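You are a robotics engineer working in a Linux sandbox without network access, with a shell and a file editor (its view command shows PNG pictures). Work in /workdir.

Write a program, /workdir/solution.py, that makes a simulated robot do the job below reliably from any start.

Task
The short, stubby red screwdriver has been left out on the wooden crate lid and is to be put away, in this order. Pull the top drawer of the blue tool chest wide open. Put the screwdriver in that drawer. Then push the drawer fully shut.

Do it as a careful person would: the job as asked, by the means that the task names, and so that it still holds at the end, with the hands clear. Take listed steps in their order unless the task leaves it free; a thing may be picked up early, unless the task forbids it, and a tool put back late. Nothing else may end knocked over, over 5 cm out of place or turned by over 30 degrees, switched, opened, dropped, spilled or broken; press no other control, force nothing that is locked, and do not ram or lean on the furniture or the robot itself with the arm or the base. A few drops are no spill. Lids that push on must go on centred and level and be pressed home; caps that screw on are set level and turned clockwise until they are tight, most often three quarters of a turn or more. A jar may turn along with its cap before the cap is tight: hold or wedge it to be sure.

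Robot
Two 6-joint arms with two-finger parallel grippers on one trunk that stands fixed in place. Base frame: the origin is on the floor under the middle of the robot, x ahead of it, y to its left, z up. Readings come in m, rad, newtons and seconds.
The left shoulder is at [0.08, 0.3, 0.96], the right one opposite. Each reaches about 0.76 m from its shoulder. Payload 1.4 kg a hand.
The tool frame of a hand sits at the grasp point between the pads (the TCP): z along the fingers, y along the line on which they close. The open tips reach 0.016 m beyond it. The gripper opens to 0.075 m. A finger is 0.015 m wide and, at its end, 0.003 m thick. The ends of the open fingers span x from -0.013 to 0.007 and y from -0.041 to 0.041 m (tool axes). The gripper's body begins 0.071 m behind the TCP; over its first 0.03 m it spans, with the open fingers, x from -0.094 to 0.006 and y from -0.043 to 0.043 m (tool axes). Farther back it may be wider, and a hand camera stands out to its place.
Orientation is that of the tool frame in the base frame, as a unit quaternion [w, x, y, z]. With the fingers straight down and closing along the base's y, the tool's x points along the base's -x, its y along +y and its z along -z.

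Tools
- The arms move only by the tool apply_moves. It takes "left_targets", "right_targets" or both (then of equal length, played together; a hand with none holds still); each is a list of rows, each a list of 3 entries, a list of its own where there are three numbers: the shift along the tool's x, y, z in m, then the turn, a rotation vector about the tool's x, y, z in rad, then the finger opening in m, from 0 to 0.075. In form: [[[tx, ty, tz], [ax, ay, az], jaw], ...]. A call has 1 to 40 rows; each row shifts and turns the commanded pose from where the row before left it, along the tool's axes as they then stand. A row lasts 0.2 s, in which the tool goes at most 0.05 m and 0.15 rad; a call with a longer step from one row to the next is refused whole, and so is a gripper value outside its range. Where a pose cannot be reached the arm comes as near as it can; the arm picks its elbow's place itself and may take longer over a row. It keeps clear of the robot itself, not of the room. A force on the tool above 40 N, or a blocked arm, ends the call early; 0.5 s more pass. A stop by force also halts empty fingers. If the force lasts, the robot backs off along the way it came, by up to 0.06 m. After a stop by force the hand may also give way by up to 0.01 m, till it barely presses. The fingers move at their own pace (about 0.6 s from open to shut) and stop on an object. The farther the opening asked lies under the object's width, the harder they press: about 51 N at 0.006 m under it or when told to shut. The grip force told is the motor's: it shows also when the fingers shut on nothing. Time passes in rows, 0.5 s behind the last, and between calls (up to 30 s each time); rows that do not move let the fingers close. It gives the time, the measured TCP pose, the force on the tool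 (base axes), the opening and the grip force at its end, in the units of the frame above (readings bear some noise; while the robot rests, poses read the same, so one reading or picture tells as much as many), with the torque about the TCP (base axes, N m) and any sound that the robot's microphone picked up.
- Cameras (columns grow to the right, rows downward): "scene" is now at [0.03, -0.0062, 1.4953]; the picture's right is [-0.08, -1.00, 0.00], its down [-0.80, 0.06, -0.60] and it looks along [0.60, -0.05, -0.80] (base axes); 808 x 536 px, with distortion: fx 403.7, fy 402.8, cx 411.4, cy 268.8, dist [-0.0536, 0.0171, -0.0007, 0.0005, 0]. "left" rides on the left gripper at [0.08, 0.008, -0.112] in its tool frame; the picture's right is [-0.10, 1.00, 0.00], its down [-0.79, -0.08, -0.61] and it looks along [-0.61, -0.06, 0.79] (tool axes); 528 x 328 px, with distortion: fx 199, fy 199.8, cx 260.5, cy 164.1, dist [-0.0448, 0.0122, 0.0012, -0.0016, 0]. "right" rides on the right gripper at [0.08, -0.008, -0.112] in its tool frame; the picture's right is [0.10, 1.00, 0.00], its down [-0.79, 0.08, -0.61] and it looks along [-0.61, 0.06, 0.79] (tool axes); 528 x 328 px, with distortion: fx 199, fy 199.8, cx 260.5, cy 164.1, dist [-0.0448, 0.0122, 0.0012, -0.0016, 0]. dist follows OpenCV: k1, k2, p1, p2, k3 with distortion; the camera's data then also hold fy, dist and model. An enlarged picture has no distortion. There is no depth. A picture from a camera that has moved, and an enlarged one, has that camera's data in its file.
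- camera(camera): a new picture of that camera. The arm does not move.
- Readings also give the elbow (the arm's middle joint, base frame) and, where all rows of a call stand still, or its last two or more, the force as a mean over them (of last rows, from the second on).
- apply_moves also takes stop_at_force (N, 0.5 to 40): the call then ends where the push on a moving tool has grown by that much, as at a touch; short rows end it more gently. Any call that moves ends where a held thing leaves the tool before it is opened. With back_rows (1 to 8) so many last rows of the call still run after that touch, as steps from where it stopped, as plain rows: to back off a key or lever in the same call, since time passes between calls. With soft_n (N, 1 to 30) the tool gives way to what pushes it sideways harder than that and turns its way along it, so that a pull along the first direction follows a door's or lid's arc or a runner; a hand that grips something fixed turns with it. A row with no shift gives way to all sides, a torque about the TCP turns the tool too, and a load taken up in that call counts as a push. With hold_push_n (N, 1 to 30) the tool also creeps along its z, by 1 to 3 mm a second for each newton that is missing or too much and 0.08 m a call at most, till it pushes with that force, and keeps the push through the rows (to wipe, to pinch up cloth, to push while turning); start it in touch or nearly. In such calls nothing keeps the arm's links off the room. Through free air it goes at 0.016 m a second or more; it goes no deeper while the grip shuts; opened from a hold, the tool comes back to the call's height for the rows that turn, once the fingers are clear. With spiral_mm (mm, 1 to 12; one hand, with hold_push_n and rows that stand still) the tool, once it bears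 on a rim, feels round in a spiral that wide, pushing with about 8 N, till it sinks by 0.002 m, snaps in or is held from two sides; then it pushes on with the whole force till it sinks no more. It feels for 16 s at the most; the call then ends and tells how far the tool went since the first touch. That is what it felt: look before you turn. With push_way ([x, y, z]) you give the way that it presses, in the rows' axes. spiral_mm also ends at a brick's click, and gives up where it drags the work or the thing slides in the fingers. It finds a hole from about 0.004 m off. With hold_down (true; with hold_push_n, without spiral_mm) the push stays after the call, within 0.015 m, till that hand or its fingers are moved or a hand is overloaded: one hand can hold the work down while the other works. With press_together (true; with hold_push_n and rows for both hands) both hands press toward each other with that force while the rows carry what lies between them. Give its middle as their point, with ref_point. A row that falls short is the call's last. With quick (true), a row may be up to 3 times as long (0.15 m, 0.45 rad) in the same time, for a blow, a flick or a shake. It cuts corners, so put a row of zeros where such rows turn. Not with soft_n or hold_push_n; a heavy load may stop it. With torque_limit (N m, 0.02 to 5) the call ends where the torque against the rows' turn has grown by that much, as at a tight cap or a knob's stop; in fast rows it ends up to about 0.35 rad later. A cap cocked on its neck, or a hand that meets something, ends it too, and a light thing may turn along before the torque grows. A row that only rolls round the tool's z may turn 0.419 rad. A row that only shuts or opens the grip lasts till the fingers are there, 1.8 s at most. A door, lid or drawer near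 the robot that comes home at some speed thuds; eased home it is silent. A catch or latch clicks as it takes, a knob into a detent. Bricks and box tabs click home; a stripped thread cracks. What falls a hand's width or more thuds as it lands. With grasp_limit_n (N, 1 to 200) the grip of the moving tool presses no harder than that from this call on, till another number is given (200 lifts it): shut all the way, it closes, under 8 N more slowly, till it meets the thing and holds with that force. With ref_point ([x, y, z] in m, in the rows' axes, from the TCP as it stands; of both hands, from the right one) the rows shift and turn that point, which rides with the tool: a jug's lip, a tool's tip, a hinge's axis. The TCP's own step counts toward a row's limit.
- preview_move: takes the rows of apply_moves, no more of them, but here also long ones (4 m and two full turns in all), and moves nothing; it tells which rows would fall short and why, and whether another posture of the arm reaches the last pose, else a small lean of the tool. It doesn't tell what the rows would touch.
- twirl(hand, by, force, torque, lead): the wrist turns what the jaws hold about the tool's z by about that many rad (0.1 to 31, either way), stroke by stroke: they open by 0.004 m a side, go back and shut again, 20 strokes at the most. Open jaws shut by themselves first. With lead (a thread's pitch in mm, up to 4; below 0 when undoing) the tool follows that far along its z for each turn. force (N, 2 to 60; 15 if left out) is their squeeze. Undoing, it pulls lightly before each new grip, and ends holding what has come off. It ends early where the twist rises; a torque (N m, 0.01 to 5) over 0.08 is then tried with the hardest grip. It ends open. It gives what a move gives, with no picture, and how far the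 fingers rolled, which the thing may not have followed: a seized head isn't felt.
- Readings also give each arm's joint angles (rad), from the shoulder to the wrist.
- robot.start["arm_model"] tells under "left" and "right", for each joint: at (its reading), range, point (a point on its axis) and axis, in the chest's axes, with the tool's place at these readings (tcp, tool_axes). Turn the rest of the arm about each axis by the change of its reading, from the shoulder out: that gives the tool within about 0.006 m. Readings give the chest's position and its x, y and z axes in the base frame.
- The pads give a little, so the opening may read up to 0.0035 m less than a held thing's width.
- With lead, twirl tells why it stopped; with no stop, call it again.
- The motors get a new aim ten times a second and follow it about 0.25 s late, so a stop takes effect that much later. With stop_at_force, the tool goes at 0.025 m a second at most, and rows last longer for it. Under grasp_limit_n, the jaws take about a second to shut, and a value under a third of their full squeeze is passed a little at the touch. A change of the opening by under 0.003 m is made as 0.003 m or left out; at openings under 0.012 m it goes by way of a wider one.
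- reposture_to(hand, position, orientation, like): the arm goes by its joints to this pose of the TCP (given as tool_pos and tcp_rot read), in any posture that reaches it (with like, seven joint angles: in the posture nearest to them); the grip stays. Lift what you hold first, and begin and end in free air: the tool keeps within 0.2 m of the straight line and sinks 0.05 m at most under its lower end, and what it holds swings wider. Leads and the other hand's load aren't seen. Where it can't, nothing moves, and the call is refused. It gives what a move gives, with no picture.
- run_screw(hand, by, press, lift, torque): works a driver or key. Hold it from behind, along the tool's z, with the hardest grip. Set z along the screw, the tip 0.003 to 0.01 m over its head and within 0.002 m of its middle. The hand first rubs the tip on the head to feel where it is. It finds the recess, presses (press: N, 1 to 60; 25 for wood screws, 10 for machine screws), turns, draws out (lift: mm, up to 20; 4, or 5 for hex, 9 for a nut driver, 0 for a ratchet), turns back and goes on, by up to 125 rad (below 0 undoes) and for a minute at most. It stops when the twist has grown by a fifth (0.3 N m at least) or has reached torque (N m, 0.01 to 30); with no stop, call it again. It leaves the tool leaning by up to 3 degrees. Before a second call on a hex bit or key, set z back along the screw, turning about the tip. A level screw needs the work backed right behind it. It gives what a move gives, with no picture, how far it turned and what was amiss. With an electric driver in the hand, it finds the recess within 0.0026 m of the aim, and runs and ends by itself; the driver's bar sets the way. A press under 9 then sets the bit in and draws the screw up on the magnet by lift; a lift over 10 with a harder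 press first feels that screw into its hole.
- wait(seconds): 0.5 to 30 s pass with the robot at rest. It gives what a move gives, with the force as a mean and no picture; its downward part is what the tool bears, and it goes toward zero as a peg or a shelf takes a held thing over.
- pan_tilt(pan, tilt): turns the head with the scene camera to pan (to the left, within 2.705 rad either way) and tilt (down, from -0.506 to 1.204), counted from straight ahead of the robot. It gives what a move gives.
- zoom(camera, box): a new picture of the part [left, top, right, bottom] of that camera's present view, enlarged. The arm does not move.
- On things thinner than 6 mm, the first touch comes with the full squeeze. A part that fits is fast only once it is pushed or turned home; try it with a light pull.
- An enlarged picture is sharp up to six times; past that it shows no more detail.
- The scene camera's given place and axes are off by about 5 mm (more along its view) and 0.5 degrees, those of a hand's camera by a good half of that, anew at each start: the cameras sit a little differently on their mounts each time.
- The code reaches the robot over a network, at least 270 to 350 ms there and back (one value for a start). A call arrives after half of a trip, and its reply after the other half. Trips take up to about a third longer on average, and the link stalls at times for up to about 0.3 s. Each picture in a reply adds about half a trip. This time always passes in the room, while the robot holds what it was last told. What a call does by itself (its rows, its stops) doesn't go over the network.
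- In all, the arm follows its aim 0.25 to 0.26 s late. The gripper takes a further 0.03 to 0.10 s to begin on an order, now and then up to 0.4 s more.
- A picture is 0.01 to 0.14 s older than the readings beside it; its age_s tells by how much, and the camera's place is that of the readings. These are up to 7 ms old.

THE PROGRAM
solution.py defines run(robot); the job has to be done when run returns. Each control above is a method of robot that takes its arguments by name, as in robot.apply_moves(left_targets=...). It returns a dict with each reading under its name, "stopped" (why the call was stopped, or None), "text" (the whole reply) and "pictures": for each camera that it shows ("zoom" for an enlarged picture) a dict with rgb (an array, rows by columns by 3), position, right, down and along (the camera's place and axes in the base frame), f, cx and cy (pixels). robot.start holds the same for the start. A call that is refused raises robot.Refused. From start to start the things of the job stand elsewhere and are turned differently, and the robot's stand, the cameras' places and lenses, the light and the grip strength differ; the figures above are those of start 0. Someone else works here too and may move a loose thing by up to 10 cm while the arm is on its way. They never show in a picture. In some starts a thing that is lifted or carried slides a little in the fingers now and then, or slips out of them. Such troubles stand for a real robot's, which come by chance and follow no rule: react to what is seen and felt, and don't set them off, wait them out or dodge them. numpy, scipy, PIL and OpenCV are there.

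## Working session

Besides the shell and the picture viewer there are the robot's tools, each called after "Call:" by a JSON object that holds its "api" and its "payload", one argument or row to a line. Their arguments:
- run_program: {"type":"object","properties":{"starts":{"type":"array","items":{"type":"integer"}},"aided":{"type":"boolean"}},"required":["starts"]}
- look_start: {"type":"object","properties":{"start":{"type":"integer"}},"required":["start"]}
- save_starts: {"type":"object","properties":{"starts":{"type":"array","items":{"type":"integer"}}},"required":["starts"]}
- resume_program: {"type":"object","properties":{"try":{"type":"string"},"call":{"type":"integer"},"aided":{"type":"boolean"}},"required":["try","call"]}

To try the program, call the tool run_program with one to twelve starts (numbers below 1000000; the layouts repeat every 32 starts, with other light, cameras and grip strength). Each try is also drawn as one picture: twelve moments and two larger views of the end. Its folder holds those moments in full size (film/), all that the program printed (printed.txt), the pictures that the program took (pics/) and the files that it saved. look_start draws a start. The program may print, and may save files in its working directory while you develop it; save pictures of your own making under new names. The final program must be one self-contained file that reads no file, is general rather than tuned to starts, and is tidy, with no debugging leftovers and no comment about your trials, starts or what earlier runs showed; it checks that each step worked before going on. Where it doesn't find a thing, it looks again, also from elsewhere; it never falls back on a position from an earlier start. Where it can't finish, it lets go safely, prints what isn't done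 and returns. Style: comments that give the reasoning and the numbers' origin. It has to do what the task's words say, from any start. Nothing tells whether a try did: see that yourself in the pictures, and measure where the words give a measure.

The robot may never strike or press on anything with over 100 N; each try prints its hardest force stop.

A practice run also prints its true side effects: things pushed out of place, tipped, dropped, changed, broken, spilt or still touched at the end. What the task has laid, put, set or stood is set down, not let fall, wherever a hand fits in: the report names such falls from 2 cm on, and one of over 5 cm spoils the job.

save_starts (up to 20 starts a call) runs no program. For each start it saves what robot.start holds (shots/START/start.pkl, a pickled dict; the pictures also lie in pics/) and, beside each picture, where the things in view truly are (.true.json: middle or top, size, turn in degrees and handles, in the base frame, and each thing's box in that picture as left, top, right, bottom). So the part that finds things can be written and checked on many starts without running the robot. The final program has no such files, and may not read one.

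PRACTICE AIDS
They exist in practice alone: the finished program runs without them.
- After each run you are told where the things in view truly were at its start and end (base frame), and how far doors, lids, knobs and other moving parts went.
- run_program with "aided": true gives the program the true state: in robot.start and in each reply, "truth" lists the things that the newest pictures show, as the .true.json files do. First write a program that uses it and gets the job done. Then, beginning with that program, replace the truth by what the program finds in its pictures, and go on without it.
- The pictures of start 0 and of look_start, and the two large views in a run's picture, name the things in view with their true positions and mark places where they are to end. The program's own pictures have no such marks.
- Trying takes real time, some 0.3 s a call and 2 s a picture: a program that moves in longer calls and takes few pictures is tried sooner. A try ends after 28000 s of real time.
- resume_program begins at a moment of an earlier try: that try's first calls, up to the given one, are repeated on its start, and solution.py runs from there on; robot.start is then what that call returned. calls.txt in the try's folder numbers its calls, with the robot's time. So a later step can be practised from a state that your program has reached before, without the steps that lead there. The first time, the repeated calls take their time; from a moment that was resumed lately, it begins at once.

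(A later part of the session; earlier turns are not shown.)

```bash
cd /workdir; sed -n 1,420p solution.py
```

```text
"""Put the stubby screwdriver away in the top drawer of the tool chest.

The head camera finds the chest by its bright pulls. The right hand pinches the top pull,
draws the drawer to its stop and keeps hold of it. The left hand takes the screwdriver
from the crate lid, lays it in the drawer and withdraws; the right hand then pushes the
drawer home and lets go.

The arms are soft and their readings are some millimetres off. So every pose is first
found in a picture, and the last centimetre is felt for. Each step is checked by the
fingers' gap, by the way travelled or by a picture, and is repeated if it didn't work.
Lengths are in m and angles in rad, in the base frame, unless a comment says otherwise.
"""

from contextlib import suppress
from itertools import product

import cv2
import numpy as np
from scipy.optimize import least_squares, minimize
from scipy.spatial.transform import Rotation

# ---------------------------------------------------------------- the things' sizes (m)

# Tool chest, measured on enlarged pictures and by touch. Each pull is an angle strip
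# with a lip that hangs down; "the pull" below is the middle of the top lip's front.
PULL_HEIGHT = 0.912     # above the floor
PULL_LENGTH = 0.585
LIP_HEIGHT = 0.022
PULL_SPACING = 0.093    # from one drawer to the next
FACE_BEHIND = 0.028     # from the pull to the drawer's face
TRAVEL = 0.375          # from shut to the runners' stop
INSIDE_FRONT = 0.047    # from the pull to the drawer's inside
INSIDE_HALF_WIDTH = 0.304
DRAWER_FLOOR, SIDE_TOP, FRONT_TOP = 0.852, 0.916, 0.928

# Crate lid: the height of its panel, and of the battens that frame it over that.
PANEL, BATTEN = 0.800, 0.018

# Screwdriver: rings as (distance from the butt, half width, colour up to the next ring).
RED, BLACK, STEEL = 1, 2, 3
PROFILE = [(0.000, 0.0040, RED), (0.003, 0.0125, RED), (0.007, 0.0158, RED),
           (0.0085, 0.0167, BLACK), (0.022, 0.0165, BLACK), (0.029, 0.0157, BLACK),
           (0.040, 0.0128, RED), (0.044, 0.0122, RED), (0.048, 0.0137, RED),
           (0.050, 0.0127, RED), (0.053, 0.0030, STEEL), (0.080, 0.0027, BLACK),
           (0.095, 0.0013, BLACK)]
GRIP_AT = 0.021         # the middle of the handle's thick part, from the butt
AXIS_HEIGHT = 0.0165    # of its axis over what it lies on
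REST_DIP = np.radians(7)  # it lies on its taper, with the tip down
# What a fit to a picture keeps as guessed: height and slope, range and heading, or nothing.
LYING, HELD, FREE = "lying", "held", "free"

# The hand.
WIDE = 0.075            # the gripper's full opening
RELEASE = 0.044         # frees the 33 mm handle without spreading far
PAD = np.array([-0.002, 0.0, 0.007])  # on the handle's axis: the tips reach 9 mm past it
HOVER = 0.06            # from here the hand's camera sees the whole screwdriver
CREEP = 0.003           # one step when feeling; about 1 N downward on these soft joints
STROKE = 0.055          # of a finger on the handle, which rolls half as far
ENTRY = 0.15            # the straight way into the drawer
# Heights that a travelling hand keeps above. The clutter on the lid is up to 45 mm high,
# and an outstretched hand can hang 40 mm below its command.
OVER_LID, OVER_RIM = PANEL + 0.085, FRONT_TOP + 0.045
ALL_WAYS = np.radians(np.arange(0, 360, 15))


# ---------------------------------------------------------------- geometry

UP = np.array([0.0, 0.0, 1.0])


def unit(v):
    v = np.asarray(v, float)
    return v / np.linalg.norm(v)


def turn(axis, angle):
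    return Rotation.from_rotvec(unit(axis) * angle).as_matrix()


def level(heading):
    """The level unit vector with this heading."""
    return np.array([np.cos(heading), np.sin(heading), 0.0])


def wrap(angle):
    return (angle + np.pi) % (2 * np.pi) - np.pi


def angle_between(R0, R1):
    return np.linalg.norm(Rotation.from_matrix(R0.T @ R1).as_rotvec())


def descend(cost, start, step, **options):
    """A local minimum of a cost that has no useful gradient."""
    simplex = start + step * np.eye(len(start) + 1, len(start), -1)
    return minimize(cost, start, method="Nelder-Mead",
                    options={"initial_simplex": simplex, "maxfev": 350, **options})


def aim(heading, pitch, roll=0.0):
    """Tool axes with the fingers along a heading, pitched below level and rolled.

    With no roll the jaws close level and the camera hangs below the hand.
    """
    ahead = np.array([[0, 0, 1], [0, 1, 0], [-1, 0, 0]], float)
    return turn(UP, heading) @ turn([0, 1, 0], pitch) @ ahead @ turn(UP, roll)


class Kinematics:
    """One arm: a yaw joint, three parallel pitch joints, a wrist swing and a roll."""

    def __init__(self, start, hand):
        model = start["arm_model"][hand]
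        self.used = [i for i, a in enumerate(model["axis"]) if np.linalg.norm(a) > 0.5]
        origin, axes = np.array(start["chest position"]), np.array(start["chest axes"]).T
        self.at = np.array(model["at"])[self.used]
        self.range = np.array(model["range"])[self.used]
        self.points = np.array(model["point"])[self.used] @ axes.T + origin
        self.axes = np.array([unit(model["axis"][i]) for i in self.used]) @ axes.T
        self.tcp = axes @ np.array(model["tcp"]) + origin
        self.tool = Rotation.from_matrix(axes @ np.array(model["tool_axes"]).T).as_matrix()
        # The link lengths are read off a posture that lies flat in the x-z plane.
        self.flat = np.array([0.0, *self.at[1:4], np.pi / 2, 0.0])
        p, R, points, axes = self.chain(self.flat)
        self.base, shoulder, elbow, wrist = points[:4]
        centre = points[5] + axes[5] * ((points[4] - points[5]) @ axes[5])
        self.centre_in_tool = R.T @ (centre - p)
        self.shoulder = shoulder - self.base
        links = np.array([elbow - shoulder, wrist - elbow, R[:, 2] * ((centre - wrist) @ R[:, 2])])
        self.lengths = np.linalg.norm(links, axis=1)
        self.slopes = np.arctan2(-links[:, 2], links[:, 0])
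        self.signs = np.sign([axes[0][2], axes[4] @ R[:, 0], axes[5] @ R[:, 2]])

    def chain(self, q):
        R, shift, points, axes = np.eye(3), np.zeros(3), [], []
        for point, axis, change in zip(self.points, self.axes, q - self.at):
            points.append(R @ point + shift)
            axes.append(R @ axis)
            step = turn(axis, change)
            shift = shift + R @ (point - step @ point)
            R = R @ step
        return R @ self.tcp + shift, R @ self.tool, np.array(points), np.array(axes)

    def forward(self, q):
        return self.chain(q)[:2]

    def inverse(self, p, R):
        """Joint angles (elbow up) for a pose, and the room left to the nearest limit.

        The room is in rad; 1 cm of unused arm's length counts as 0.1 rad.
        """
        centre = p + R @ self.centre_in_tool - self.base
        heading = np.arctan2(centre[1], centre[0])
        out = level(heading)
        side = np.array([-out[1], out[0], 0.0])
        swing = np.arcsin(np.clip(R[:, 2] @ side, -1, 1))
        slope = np.arctan2(-R[2, 2], R[:, 2] @ out)
        upper, fore, last = self.lengths
        x = centre @ out - self.shoulder[0] - last * np.cos(slope)
        z = centre[2] - self.shoulder[2] + last * np.sin(slope)
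        span = np.hypot(x, z)
        bend = np.arccos(np.clip((span**2 - upper**2 - fore**2) / (2 * upper * fore), -1, 1))
        first = np.arctan2(-z, x) - np.arctan2(fore * np.sin(bend), upper + fore * np.cos(bend))
        hinge = -np.sin(slope) * out - np.cos(slope) * UP
        roll = np.arctan2(-(R[:, 1] @ hinge), R[:, 0] @ hinge)
        changes = np.array([first, first + bend, slope]) - self.slopes
        q = self.flat + [self.signs[0] * heading, changes[0], changes[1] - changes[0],
                         wrap(changes[2] - changes[1]), -self.signs[1] * swing,
                         self.signs[2] * roll]
        room = min((q - self.range[:, 0]).min(), (self.range[:, 1] - q).min(),
                   10 * (upper + fore - span))
        return q, room


def hand_outline(gap):
    """Points on the hand's outline in the tool frame, at most 1 cm apart.

    The fingers' ends, the body and the camera's place are from the data sheet; the
    rest is measured on enlarged side views of the hand.
    """
    edges = []
    # x, z and thickness at the corners of a finger, which is a three-cornered plate
    corners = [(0.007, -0.066, 0.025), (0.007, -0.045, 0.025), (0.007, 0.016, 0.003),
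               (-0.010, 0.016, 0.003), (-0.060, -0.037, 0.020), (-0.097, -0.048, 0.025),
               (-0.097, -0.066, 0.025)]
    for s in (-1, 1):
        edges.append([(x, s * (gap / 2 + thick), z) for x, z, thick in corners])
    for z in (-0.066, -0.090):  # the slide that carries the fingers
        edges.append([(0.006, -0.045, z), (0.006, 0.045, z), (-0.097, 0.045, z),
                      (-0.097, -0.045, z), (0.006, -0.045, z)])
    ring = np.linspace(0, 2 * np.pi, 9)
    for z, r in ((-0.11, 0.032), (-0.13, 0.032), (-0.15, 0.045), (-0.18, 0.06), (-0.22, 0.06)):
        edges.append([(-0.044 + r * np.cos(a), r * np.sin(a), z) for a in ring])  # motor, wrist
    for y in (-0.018, 0.018):  # the camera and its stalk
        edges.append([(0.0, y / 2, -0.120), (0.070, y, -0.120), (0.085, y, -0.107),
                      (0.100, y, -0.122), (0.085, y, -0.137)])
    points = []
    for edge in edges:
        edge = np.array(edge)
        for a, b in zip(edge[:-1], edge[1:]):
            points.append(np.linspace(a, b, int(np.linalg.norm(b - a) / 0.01) + 2))
    return np.vstack(points)


def finger_tips(gap):
    """The outer corners of the fingers' ends in the tool frame."""
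    return np.array([(x, y, 0.016) for x in (-0.010, 0.007)
                     for y in (-gap / 2 - 0.003, gap / 2 + 0.003)])


def lowest(points, p, R):
    """The height of the lowest of these tool-frame points with the tool at a pose."""
    return p[2] + (points @ R[2]).min()


def across(heading, lean, tilt):
    """Tool axes for jaws that close across a rod lying along the heading.

    From fingers straight down, `lean` swings them toward the heading (the camera
    then sinks) and `tilt` rolls the hand about the rod.
    """
    return turn(level(heading), tilt) @ aim(heading, np.pi / 2 - lean)


# ---------------------------------------------------------------- cameras

def camera_axes(pic):
    return np.array([pic["right"], pic["down"], pic["along"]], float).T


def rays(pic, pixels):
    """Base-frame directions through pixels, scaled to one unit along the view."""
    fy = pic.get("fy", pic["f"])
    matrix = np.array([[pic["f"], 0, pic["cx"]], [0, fy, pic["cy"]], [0, 0, 1]])
    flat = cv2.undistortPoints(np.asarray(pixels, float).reshape(-1, 1, 2), matrix,
                               np.asarray(pic.get("dist", np.zeros(5)), float)).reshape(-1, 2)
    return np.c_[flat, np.ones(len(flat))] @ camera_axes(pic).T


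def at_height(pic, pixels, z):
    """Where the rays through pixels meet the level plane at this height."""
    d = rays(pic, pixels)
    return pic["position"] + d * ((z - pic["position"][2]) / d[:, 2:])


def project(pic, points):
    """Pixels of base-frame points; points far outside the view stay outside."""
    local = (np.asarray(points, float) - pic["position"]) @ camera_axes(pic)
    depth = np.maximum(local[..., 2], 1e-3)
    x, y = np.clip(local[..., 0] / depth, -3, 3), np.clip(local[..., 1] / depth, -3, 3)
    if "dist" in pic:
        k1, k2, p1, p2, k3 = pic["dist"]
        r = x * x + y * y
        gain = 1 + r * (k1 + r * (k2 + r * k3))
        x, y = (x * gain + 2 * p1 * x * y + p2 * (r + 2 * x * x),
                y * gain + 2 * p2 * x * y + p1 * (r + 2 * y * y))
    return np.stack([pic["f"] * x + pic["cx"], pic.get("fy", pic["f"]) * y + pic["cy"]], -1)


def sample(pic, image, points):
    """The image's values where a 2-d grid of base-frame points shows; 0 outside it."""
    uv = project(pic, points).astype(np.float32)
    return cv2.remap(image, uv[..., 0], uv[..., 1], cv2.INTER_LINEAR)


# ---------------------------------------------------------------- finding things

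def soft(x):
    """A smooth step from 0 to 1 as x passes from about -2 to 2."""
    return 1 / (1 + np.exp(-np.clip(x, -20, 20)))


def log_colours(rgb):
    """Logs of the channels: their differences hardly change with the brightness."""
    return np.moveaxis(np.log(cv2.GaussianBlur(rgb.astype(np.float32), (0, 0), 0.7) + 10), -1, 0)


def colour_cast(rgb):
    """A camera's gains of red, green and blue, from a view of mostly grey things.
    They differ from camera to camera by up to 15 %."""
    r, g, b = log_colours(rgb)
    return np.exp([np.median(r - g), 0, np.median(b - g)])


def balanced(pic, cast):
    return {**pic, "rgb": np.clip((pic["rgb"] + 10.0) / cast - 10, 0, 255).astype(np.uint8)}


def redness(rgb):
    """Near 1 on the handle's red: log R/G is 0.75 there, and 0.4 where it is overexposed.
    Wood and brass come to 0.35 as well, but have much more green than blue."""
    r, g, b = log_colours(rgb)
    return soft((r - g - np.maximum(g - b - 0.1, 0) - 0.34) / 0.05)


def blueness(rgb):
    """Log B/R: some 0.8 higher on the chest's paint than on bare metal in any light."""
    r, _, b = log_colours(rgb)
    return b - r


class Chest:
    """The shut top drawer's pull, and the chest's axes: inward, to the left and up."""

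    def __init__(self, pull, heading):
        self.pull, self.heading = pull, heading
        self.axes = turn(UP, heading)
        self.inward, self.left = self.axes[:, 0], self.axes[:, 1]

    def front(self, sideways, heights):
        """A grid of points on the plane of the lips, from the pull."""
        return self.pull + sideways[None, :, None] * self.left + heights[:, None, None] * UP


def spot_chest(pic):
    """Roughly where the chest is: the upright plane on which the four top lips show
    as bare metal with blue paint below, each at its height. None if there is none."""
    blue = blueness(pic["rgb"])
    sideways = np.arange(-0.8, 0.8, 0.01)
    lips = -PULL_SPACING * np.arange(4)
    heights = np.r_[lips, lips - LIP_HEIGHT / 2 - 0.012]
    best, chest = 0.4 * PULL_LENGTH / 0.01, None
    for heading in np.radians(np.arange(-20, 21, 2)):
        for x in np.arange(0.5, 1.1, 0.005):
            guess = Chest(np.array([x, -0.2, PULL_HEIGHT]), heading)
            seen = sample(pic, blue, guess.front(sideways, heights))
            match = np.clip((seen[4:] - seen[:4]) / 0.5, -1, 1)
            if match.mean(0).sum() > best:
                best = match.mean(0).sum()
                window = np.convolve(match[0] - 0.3, np.ones(round(PULL_LENGTH / 0.01)), "same")
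                chest = Chest(guess.pull + sideways[window.argmax()] * guess.left, heading)
    return chest


def measure_chest(pic, rough):
    """Place the chest by the lower corners of its top lip. They are level and a known
    length apart, which fixes range and heading. None if the lip isn't seen whole."""
    sideways, heights = np.arange(-0.38, 0.38, 0.001), np.arange(0.010, -0.036, -0.0005)
    blue = sample(pic, blueness(pic["rgb"]), rough.front(sideways, heights))
    metal, paint = np.percentile(blue[:, abs(sideways) < 0.2], [15, 85])
    blue = soft(10 * ((blue - metal) / max(paint - metal, 0.3) - 0.5))
    edge = (1 - blue[:-8]) * blue[8:]  # metal, and paint 4 mm lower
    columns = np.flatnonzero((edge.max(0) > 0.5) & (abs(sideways) < 0.26))
    if len(columns) < 300:
        return None
    lower = (heights[:-8] - 0.002) @ edge[:, columns]**2 / (edge[:, columns]**2).sum(0)
    line = least_squares(lambda c: np.polyval(c, sideways[columns]) - lower, [0, np.median(lower)],
                         loss="soft_l1", f_scale=0.0005).x
    rows = np.round((heights[0] - np.polyval(line, sideways) - 0.005) / 0.0005).astype(int)
    on_lip = cv2.blur(blue, (1, 7))[np.clip(rows, 0, len(heights) - 1), np.arange(len(sideways))]
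    middle = len(sideways) // 2
    painted = np.flatnonzero(np.convolve(on_lip, np.ones(5) / 5, "same") > 0.5)
    if not (painted < middle).any() or not (painted > middle).any():
        return None
    ends = sideways[[painted[painted < middle].max(), painted[painted > middle].min()]]
    corners = rough.pull + ends[:, None] * rough.left + np.polyval(line, ends)[:, None] * UP
    if abs(PULL_LENGTH / (ends[1] - ends[0]) - 1) > 0.05:
        return None
    sights = (corners - pic["position"]) / (pic["position"][2] - corners[:, 2:])
    right, left = pic["position"] + sights * PULL_LENGTH / np.linalg.norm(sights[1] - sights[0])
    along = left - right
    return Chest((left + right) / 2 + LIP_HEIGHT / 2 * UP, np.arctan2(-along[0], along[1]))


def lip_offset(pic, chest):
    """How much higher than expected the right hand, just before it, sees the top lip; 0 if
    it doesn't. Its lower edge has bright metal above and paint, with little red, below. The
    next lip is too far down to be in the search, but the wall over the chest is not."""
    heights = np.arange(-0.055, 0.0555, 0.001)
    # The camera is 8 cm to the right of the fingers, and looks toward them.
    beside = (pic["position"] - chest.pull) @ chest.left + np.arange(0.03, 0.07, 0.001)
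    red = sample(pic, log_colours(pic["rgb"])[0], chest.front(beside, heights - LIP_HEIGHT / 2))
    edge = np.correlate(red.mean(1), np.repeat([-1, 1], 10) / 10)
    strong = np.flatnonzero(edge > 0.6)  # half of what the lip gives
    if len(strong) == 0:
        return 0.0
    return heights[10 + strong[0] + edge[strong[0]:strong[0] + 10].argmax()]


def lying(heading):
    """The screwdriver's axes where it rests on something level."""
    return turn(UP, heading) @ turn([0, 1, 0], REST_DIP)


class Screwdriver:
    """A pose: the point on the axis to grip at, and axes (to the tip, sideways, up)."""

    def __init__(self, grip, axes):
        self.grip, self.axes = grip, axes

    @property
    def heading(self):
        return np.arctan2(self.axes[1, 0], self.axes[0, 0])

    def relative_to(self, p, R):
        return Screwdriver(R.T @ (self.grip - p), R.T @ self.axes)

    def carried_to(self, p, R):
        return Screwdriver(p + R @ self.grip, R @ self.axes)

    def between_pads(self, askew=1.0):
        """This tool-frame pose as shut jaws force it to be: centred, and flat against them.
        Friction can keep it from turning square, and leave it this share of its skew."""
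        ahead = unit(self.axes[:, 0] * [1, askew, 1])
        up = unit(np.cross(ahead, [0, -np.sign(ahead[0]), 0]))
        pinched = self.grip + ((PAD - self.grip) @ ahead) * ahead
        return Screwdriver(self.grip - pinched * [0, 1, 0], np.c_[ahead, np.cross(up, ahead), up])

    def depth(self):
        """For a pose in the tool frame: how far the fingertips reach past the axis."""
        across_axis = unit(np.cross(self.axes[:, 0], [0, np.sign(self.axes[0, 0]), 0]))
        return ((finger_tips(0) - self.grip) @ across_axis).max()

    def rings(self):
        """Surface points, ring by ring. The section is a rounded square."""
        a = np.linspace(0, 2 * np.pi, 16, endpoint=False)
        section = np.c_[0 * a, np.cos(a), np.sin(a)]
        section /= np.linalg.norm(section, ord=2.6, axis=1, keepdims=True)
        along, width = np.array(PROFILE)[:, :2].T
        local = width[:, None, None] * section + (along - GRIP_AT)[:, None, None] * [1, 0, 0]
```

```bash
cd /workdir; sed -n 421,830p solution.py
```

```text
        return self.grip + local @ self.axes.T


class Match:
    """Scores screwdriver poses by drawing them over the part of a picture round a place."""

    def __init__(self, pic, place, size):
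        self.pic, self.size = pic, size
        half = 0.09 * pic["f"] / max((place - pic["position"]) @ pic["along"], 0.03)
        self.corner, self.scale = project(pic, place) - half, size / (2 * half)
        warp = np.c_[np.eye(2) * self.scale, -self.corner * self.scale]
        rgb = cv2.GaussianBlur(pic["rgb"], (0, 0), max(0.3, 0.4 / self.scale))
        rgb = cv2.warpAffine(rgb, warp, (size, size), borderValue=(200, 200, 200))
        self.red = redness(rgb)
        # The black grip, sheen and all, is under 0.75 as bright as the red beside it.
        # Shadows on the wood are as dark, but browner; the red's own green and blue,
        # equal in white light, tell the colour cast. The press is as dark too, but green:
        # log G/R is 0.2 there and under 0.05 on the grip.
        r, g, b = log_colours(rgb)
        bright, cast = (np.average(c, weights=self.red + 1e-9) for c in (rgb[..., 0], g - b))
        dark = soft((0.75 - rgb.max(2) / bright) / 0.05) * soft((0.05 + 1.3 * cast - r + b) / 0.04)
        dark *= (1 - self.red) * soft((0.11 - g + r) / 0.02)
        # Dark counts for less than red either way, as fingers are dark too. Before the
        # drawer's black liner it earns nothing, and the bright shaft stands out instead.
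        shown = cv2.warpAffine(np.ones(pic["rgb"].shape[:2]), warp, (size, size))
        gloom = soft((np.average(dark, weights=shown + 1e-9) - 0.62) / 0.04)
        self.gains = {RED: shown * (2 * self.red - 1 + 0.4 * dark * (1 - gloom)),
                      BLACK: shown * ((1.3 * dark - 0.7) * (1 - gloom)
                                      + 0.3 * np.minimum(2 * dark - 1, 0) * gloom),
                      STEEL: shown * gloom * (1 - 2 * dark)}

    def draw(self, thing):
        corners = np.round((project(self.pic, thing.rings()) - self.corner) * self.scale * 16)
        corners = np.clip(corners, -1e5, 1e5).astype(np.int32)
        viewer = (self.pic["position"] - thing.grip) @ thing.axes[:, 0] + GRIP_AT
        labels = np.zeros((self.size, self.size), np.uint8)
        for k in sorted(range(len(PROFILE) - 1),
                        key=lambda k: -abs((PROFILE[k][0] + PROFILE[k + 1][0]) / 2 - viewer)):
            hull = cv2.convexHull(corners[k:k + 2].reshape(-1, 2))
            cv2.fillConvexPoly(labels, hull, PROFILE[k][2], shift=4)
        return labels

    def score(self, thing):
        labels = self.draw(thing)
        return sum(gain[labels == colour].sum() for colour, gain in self.gains.items())

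    def quality(self, thing):
        """From 0 to 1: how well the red parts and, as far as it shows, the grip agree."""
        labels = self.draw(thing)
        red, black = labels == RED, labels == BLACK
        overlap = self.red[red].sum() / max(np.maximum(self.red, red).sum(), 1)
        slack = 0.3 * red.sum() + 1
        return overlap * ((self.gains[BLACK][black] >= 0).sum() + slack) / (black.sum() + slack)

    def centred(self, thing, freedom):
        """The pose shifted so that its red parts lie on the red within some 3 cm of them."""
        grid = np.moveaxis(np.mgrid[:self.size, :self.size][::-1], 0, -1)
        for _ in range(2):
            drawn = self.draw(thing) == RED
            if not drawn.any():
                break
            middle = grid[drawn].mean(0)
            weights = self.red * np.exp(-((grid - middle)**2).sum(-1) / (0.3 * self.size)**2)
            seen = np.tensordot(weights, grid, 2) / (weights.sum() + 1e-9)
            pixel = project(self.pic, thing.grip) + (seen - middle) / self.scale
            depth = (thing.grip - self.pic["position"]) @ self.pic["along"]
            grip = (at_height(self.pic, pixel, thing.grip[2]) if freedom == LYING
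                    else self.pic["position"] + depth * rays(self.pic, pixel))
            thing = Screwdriver(grip[0], thing.axes)
        return thing

    def refine(self, thing, freedom):
        """The best pose near this one."""
        sight = unit(thing.grip - self.pic["position"])
        ways = (np.diag([1, 1, 0]) if freedom == LYING
                else np.c_[camera_axes(self.pic)[:, :2], 2 * sight * (freedom == FREE)])
        # Seen end on, the picture tells little of the axis; this holds it in place then.
        stiffness = 0.002 * self.red.sum()

        def pose(v):
            yaw, dip = 0.1 * v[3] * (freedom != HELD), 0.1 * v[4] * (freedom != LYING)
            return Screwdriver(thing.grip + 0.004 * ways @ v[:3],
                               turn(UP, yaw) @ thing.axes @ turn([0, 1, 0], dip))

        def cost(v):
            tried = pose(v)
            # What lies on the lid can't seem steeper than its rest and the camera's error.
            steep = max(abs(tried.axes[2, 0]) - 0.22, 0) * (freedom != HELD)
            return stiffness * (v[3]**2 + v[4]**2 + 2000 * steep) - self.score(tried)

        return pose(descend(cost, np.zeros(5), 1, xatol=0.05, fatol=0.5).x)


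def red_spots(pic, near, radius):
    """Places at the height of `near`, and within a radius of it, that show as red
    patches of a size that the handle's ends could have; the largest comes first."""
    mask = (redness(pic["rgb"]) > 0.5).astype(np.uint8)
    _, _, stats, centres = cv2.connectedComponentsWithStats(mask)
    spots = []
    for pixels, place in zip(stats[1:, cv2.CC_STAT_AREA], at_height(pic, centres, near[2])[1:]):
        depth = (place - pic["position"]) @ pic["along"]
        area = pixels * (depth / pic["f"])**2  # the butt seen square on is 9 cm2
        if depth > 0 and np.linalg.norm(place - near) < radius and 0.4e-4 < area < 40e-4:
            spots.append((area, place))
    return [place for _, place in sorted(spots, key=lambda spot: -spot[0])]


def fit_screwdriver(pic, place, attitudes, freedom):
    """The screwdriver near a place in an enlarged picture, with axes near one of those
    given; None if nothing fits. True fits have a quality of 0.5 to 0.9."""
    match = Match(pic, place, 130)
    guesses = [match.centred(Screwdriver(place, axes), freedom) for axes in attitudes]
    guesses.sort(key=match.score, reverse=True)
    thing = max((match.refine(guess, freedom) for guess in guesses[:4]), key=match.score)
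    match = Match(pic, thing.grip, 300)
    thing = match.refine(match.refine(thing, freedom), freedom)
    return thing if match.quality(thing) > 0.4 else None


# ---------------------------------------------------------------- moving

class Arm:
    """Moves one arm. Rows count from the commanded pose, so that is kept here beside
    the measured one (p, R), which trails it by up to a centimetre."""

    def __init__(self, robot, hand):
        self.robot, self.hand = robot, hand
        self.kinematics = Kinematics(robot.start, hand)
        self.read(robot.start)
        self.command, self.jaw = (self.p, self.R), WIDE
        self.load = np.zeros((0, 3))  # the outline of what it last held, in the tool frame

    def read(self, reply):
        self.p = np.array(reply[f"{self.hand}_tool_pos"])
        self.R = Rotation.from_quat(np.roll(reply[f"{self.hand}_tcp_rot"], -1)).as_matrix()
        self.gap = reply[f"{self.hand}_finger_gap"]

    def holding(self):
        return self.jaw == 0 and self.gap > 0.002

    def play(self, poses, step=0.03, **options):
        """Run straight from pose to pose, in rows of at most this step and 0.12 rad.
        False if the robot cut the move short."""
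        rows, (p, R) = [], self.command
        for goal, axes in poses:
            spin = Rotation.from_matrix(R.T @ axes).as_rotvec()
            count = int(max(np.linalg.norm(goal - p) / step, np.linalg.norm(spin) / 0.12)) + 1
            for _ in range(count):
                shift = R.T @ (goal - p) / count
                rows.append([shift.tolist(), (spin / count).tolist(), self.jaw])
                R = R @ Rotation.from_rotvec(spin / count).as_matrix()
            p, R = goal, axes
        for first in range(0, len(rows), 40):
            reply = self.robot.apply_moves(**{f"{self.hand}_targets": rows[first:first + 40]},
                                           **options)
            self.read(reply)
            if reply["stopped"] or "out of reach" in reply["text"]:
                # The command is then set back to where the tool got.
                self.command = self.p, R if angle_between(R, self.R) < 0.04 else self.R
                return False
        self.command = p, R
        return True

    def shift(self, by, **options):
        return self.play([(self.command[0] + by, self.command[1])], **options)

    def set_jaws(self, opening):
        self.jaw = float(opening)
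        self.play([self.command] * 4)  # they take 0.6 s and may start 0.5 s late

    def travel(self, p, R, floor=0.0):
        """Go to a pose by turning the joints evenly, which can't leave their ranges. On
        the way the shoulder lifts the hand and its load till they clear the floor given.

        With the elbow almost straight, friction alone can read as a force that stops the
        move. So it is taken up once more, slowly, unless the load was lost.
        """
        outline = hand_outline(self.jaw)
        if self.holding():
            outline = np.vstack([outline, self.load])
        for step in (0.03, 0.01):
            first, last = (self.kinematics.inverse(*pose)[0] for pose in (self.command, (p, R)))
            poses = []
            for q in np.linspace(first, last, int(abs(last - first).max() / 0.06) + 2):
                pose = self.kinematics.forward(q)
                while lowest(outline, *pose) < floor and q[1] > first[1] - 1:
                    q[1] -= 0.01
                    pose = self.kinematics.forward(q)
                poses.append(pose)
            if self.play(poses + [(p, R)], step):
                return True
            if self.jaw == 0 and not self.holding():
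                break
        return False

    def step_to(self, p):
        """Add to the command what is missing to this place. While the hand keeps moving
        the same way its lag stays the same, and it arrives within a millimetre or two."""
        self.shift(p - self.p, step=0.01)

    def feel(self, way, limit, steps, **options):
        """Creep one way, at most to the level of a limit. True if something stopped the hand.

        Friction hides a light touch in the force readings, but the soft joints show it:
        so many steps then bring less than one.
        """
        left = [(limit - self.p) @ way]
        while left[-1] > 0:
            self.shift(CREEP * way, **options)
            left.append((limit - self.p) @ way)
            if len(left) > steps and left[-steps - 1] - left[-1] < CREEP:
                return True
        return False

    def feel_down(self, expected):
        """Downward a step adds only 1 N, and a joint that turns back can cost two."""
        return self.feel(-UP, expected - 0.035 * UP, 4)

    def feel_along(self, way, expected, steps):
        """Along the arm a step adds 4 N or more, so the touch has to end sooner."""
        return self.feel(way, expected + 0.03 * way, steps, stop_at_force=14)

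    def rise(self, height):
        """Lift a hand that presses lightly on something off it, by about this much."""
        target = self.p[2] + height - CREEP / 2
        self.shift(3 * CREEP * UP)
        for _ in range(8):
            if self.p[2] < target:
                self.shift(CREEP * UP)


# ---------------------------------------------------------------- planning

def plan_pinch(kinematics, chest):
    """Where along the pull, and with which tool axes, one hand can follow the whole stroke.

    The jaws close upright on the strip. Nearly level fingers and a place near the middle
    are preferred; the arm must stretch for the shut drawer and fold for the open one.
    """
    options = []
    for aside, heading, pitch in product(np.arange(-0.24, 0.25, 0.02), np.radians([0, 10, 20]),
                                         np.radians(np.arange(4, 25, 4))):
        p = chest.pull + aside * chest.left + 0.004 * UP  # pitched tips lie below the TCP
        R = aim(chest.heading + heading, pitch, -np.pi / 2)
        room = min(kinematics.inverse(p - out * chest.inward, R)[1]
                   for out in np.linspace(-0.025, TRAVEL + 0.015, 6))
        cost = pitch + 0.4 * heading + 0.6 * abs(aside + 0.05) + 7 * max(0, 0.08 - room)
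        options.append((cost, p, R))
    return min(options, key=lambda option: option[0])[1:]


class Grasp:
    """A way to take the lying screwdriver, `along` its axis from the handle's middle.

    The jaws may be `skew` to the axis, and the hand may lean and tilt to reach farther.
    `p` is the TCP once shut, `touch` where the open tips meet the lid, and `back` the way
    out, which keeps the screwdriver between the fingers.
    """

    def __init__(self, thing, flip, skew, lean, tilt, along):
        self.choice = flip, skew, lean, tilt, along
        heading = thing.heading + flip + skew
        self.R = across(heading, lean, tilt)
        self.width = 2 * np.interp(GRIP_AT + along, *np.array(PROFILE)[:, :2].T)
        self.gap = min(WIDE, self.width + 0.023 + 0.022 * abs(skew) + 0.012 * abs(tilt))
        self.surface = thing.grip[2] - AXIS_HEIGHT
        normal = turn(level(heading), tilt) @ UP
        self.back = unit(normal - self.R[:, 2])
        p = thing.grip + along * thing.axes[:, 0] - self.R @ PAD
        sunk = self.surface + 0.001 - lowest(finger_tips(self.width), p, self.R)
        self.p = p + max(sunk, 0) * normal / normal[2]
        self.touch = self.p + (self.surface - lowest(finger_tips(self.gap), self.p, self.R)) * UP
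        self.hover = self.touch + HOVER * self.back


def plan_grasp(kinematics, thing, missed, present=None):
    """The plainest grasp within reach, or None. It shuns the tool axes with which the
    screwdriver was missed before, and keeps near the present ones if they are given.

    Costs are in degrees of tilt, which is what most weakens the hold. Skew and a far lean
    also move the handle toward the end of a pad, where shutting would squeeze it out.
    """
    outline = hand_outline(0.06)
    body = outline[outline[:, 2] < -0.03]
    options = []
    # By the handle from either end, or by the shaft from its tip. Past a lean of 50 degrees
    # the camera would touch the lid.
    for along, flip, least_lean, limit in ((0, 0, -30, 30), (0, 180, -30, 30),
                                           (0.05, 180, 20, 40), (0.06, 180, 20, 40)):
        for skew, lean, tilt in product(range(-30, 31, 15), range(least_lean, 51, 5),
                                        range(-30, 31, 5)):
            if abs(tilt) + abs(skew) / 2 + max(lean - 20, 0) / 3 <= limit:
                cost = abs(tilt) + 0.3 * abs(lean) + 0.45 * abs(skew) + 700 * along + flip / 30
                options.append((cost, np.radians([flip, skew, lean, tilt]), along))
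    best, found = np.inf, None
    for cost, angles, along in sorted(options, key=lambda option: option[0]):
        if cost >= best:
            break
        grasp = Grasp(thing, *angles, along)
        room = kinematics.inverse(grasp.touch, grasp.R)[1]
        if room < 0.01:
            continue
        room = min(room, kinematics.inverse(grasp.hover, grasp.R)[1] + 0.03)
        clear = lowest(body, grasp.touch, grasp.R) - grasp.surface  # best well over a batten
        cost += 400 * max(0, 0.08 - room) + 1500 * max(0, BATTEN + 0.016 - clear)
        cost += 25 * sum(angle_between(R, grasp.R) < 0.35 for R in missed)
        if present is not None:
            cost += 15 * angle_between(present, grasp.R)
        if room > 0.01 and clear > BATTEN - 0.003 and cost < best:
            best, found = cost, grasp
    return found


class Stroke:
    """A way to draw the screwdriver nearer: the back of a finger, laid on the handle with
    its tip `beyond` the top, rolls or drags it along.

    On its side the hand has no camera hanging below it, so it can be held flat and reaches
    5 cm farther than in any grasp. The jaws' gap keeps its body above the battens.
    """

    gap = 0.018

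    def __init__(self, thing, shoulder, pitch, beyond):
        self.back = unit((shoulder - thing.grip) * [1, 1, 0])
        self.R = aim(np.arctan2(-self.back[1], -self.back[0]), pitch, np.pi / 2)
        tip = finger_tips(self.gap)[::2].mean(0)
        self.touch = thing.grip + AXIS_HEIGHT * UP - beyond * self.back - self.R @ tip
        self.hover = self.touch + 0.05 * UP + 0.04 * self.back
        # The handle slopes down to the tip, so tip first it can't be dragged, only rolled.
        ahead, side, _ = thing.axes.T @ self.back
        self.way = self.back if ahead < 0 else np.copysign(1, side) * thing.axes[:, 1]


def plan_stroke(kinematics, thing):
    """The best stroke within reach, or None. The finger's back tapers by 20 degrees, so it
    takes a steeper hand than that to bear on the handle's far side. The tip stays within
    the handle's 16 mm, and so off whatever stands behind it."""
    for beyond, pitch in ((0.012, 40), (0.012, 35), (0.012, 30), (0.012, 25), (0.006, 25),
                          (0.006, 20), (0, 20), (0, 15)):
        stroke = Stroke(thing, kinematics.base, np.radians(pitch), beyond)
        if kinematics.inverse(stroke.touch, stroke.R)[1] > 0.03:
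            return stroke
    return None


class Landing:
    """A tool pose that lays the held screwdriver on a surface, its handle over a place.

    `dip` and `tilt` turn it from the way it rests; it then has `fall` left to settle by.
    """

    def __init__(self, held, place, heading, dip=0.0, tilt=0.0):
        self.R = (turn(UP, heading) @ turn([1, 0, 0], tilt) @ turn([0, 1, 0], REST_DIP + dip)
                  @ held.axes.T)
        self.p = place - self.R @ held.grip
        bearing = np.vstack([held.rings().reshape(-1, 3), finger_tips(RELEASE)])
        rise = place[2] - lowest(bearing, self.p, self.R)
        self.p = self.p + rise * UP
        self.fall = rise - AXIS_HEIGHT
        self.back = unit(0.6 * UP - self.R[:, 2])


def plan_stow(kinematics, held, chest, out, margin):
    """The landing in the near left corner of the drawer, drawn `out` so far, that keeps
    the hand farthest from the rim and a margin inside it. Gives it with that distance,
    less what else is amiss.

    The corner may be at the end of the arm's reach, where only a hand that is tilted
    well over gets to the floor. So all five freedoms are searched.
    """
    corner = chest.pull + chest.axes @ [INSIDE_FRONT - out + margin, INSIDE_HALF_WIDTH - margin, 0]
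    corner[2] = DRAWER_FLOOR
    outline = np.vstack([hand_outline(RELEASE), held.rings()[:, ::4].reshape(-1, 3)])

    def landing(v):
        return Landing(held, corner + 0.1 * (v[0] * chest.inward - v[1] * chest.left), *v[2:])

    def merit(v):
        pose, clear, room = landing(v), np.inf, np.inf
        points = outline @ pose.R.T
        for back in np.linspace(0, ENTRY, 4):  # on the way in as well
            p = pose.p + back * pose.back
            x, y, z = ((points + p - corner) @ chest.axes).T + [[0], [0], [DRAWER_FLOOR]]
            clear = min(clear, np.maximum(z - FRONT_TOP, x).min(),
                        np.maximum(z - SIDE_TOP, -y).min())
            room = min(room, kinematics.inverse(p, pose.R)[1])
        # The command runs up to 8 mm ahead of the hand, and one that straightens the elbow
        # makes the hand bounce. So 18 mm of the arm's length are best left unused.
        return (min(clear, 0.028) - 0.4 * max(0, 0.06 - room) - 0.1 * max(0, 0.18 - room)
                - 1.5 * max(0, pose.fall - 0.008)
                - 0.1 * max(0, abs(v[4]) - 0.95) - 0.1 * max(0, abs(v[3]) - 0.35))

    def cost(v):  # among equals, the most upright
        return 0.003 * (v[3]**2 + v[4]**2) - merit(v)

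    seeds = sorted((np.array([*place, heading, 0, tilt]) for place, heading, tilt in product(
        [(0.7, 0.7), (1.2, 0.5), (0.6, 1.3)], np.radians(np.arange(0, 360, 30)),
        (-0.8, -0.4, 0, 0.4, 0.8))), key=cost)
    for count, step in ((12, 0.2), (3, 0.1)):  # the best few are worth a second descent
        seeds = sorted((descend(cost, v, step).x for v in seeds[:count]), key=cost)
    return landing(seeds[0]), merit(seeds[0])


# ---------------------------------------------------------------- the job

class Unfinished(Exception):
    """A step can't be done; the message says why."""
```

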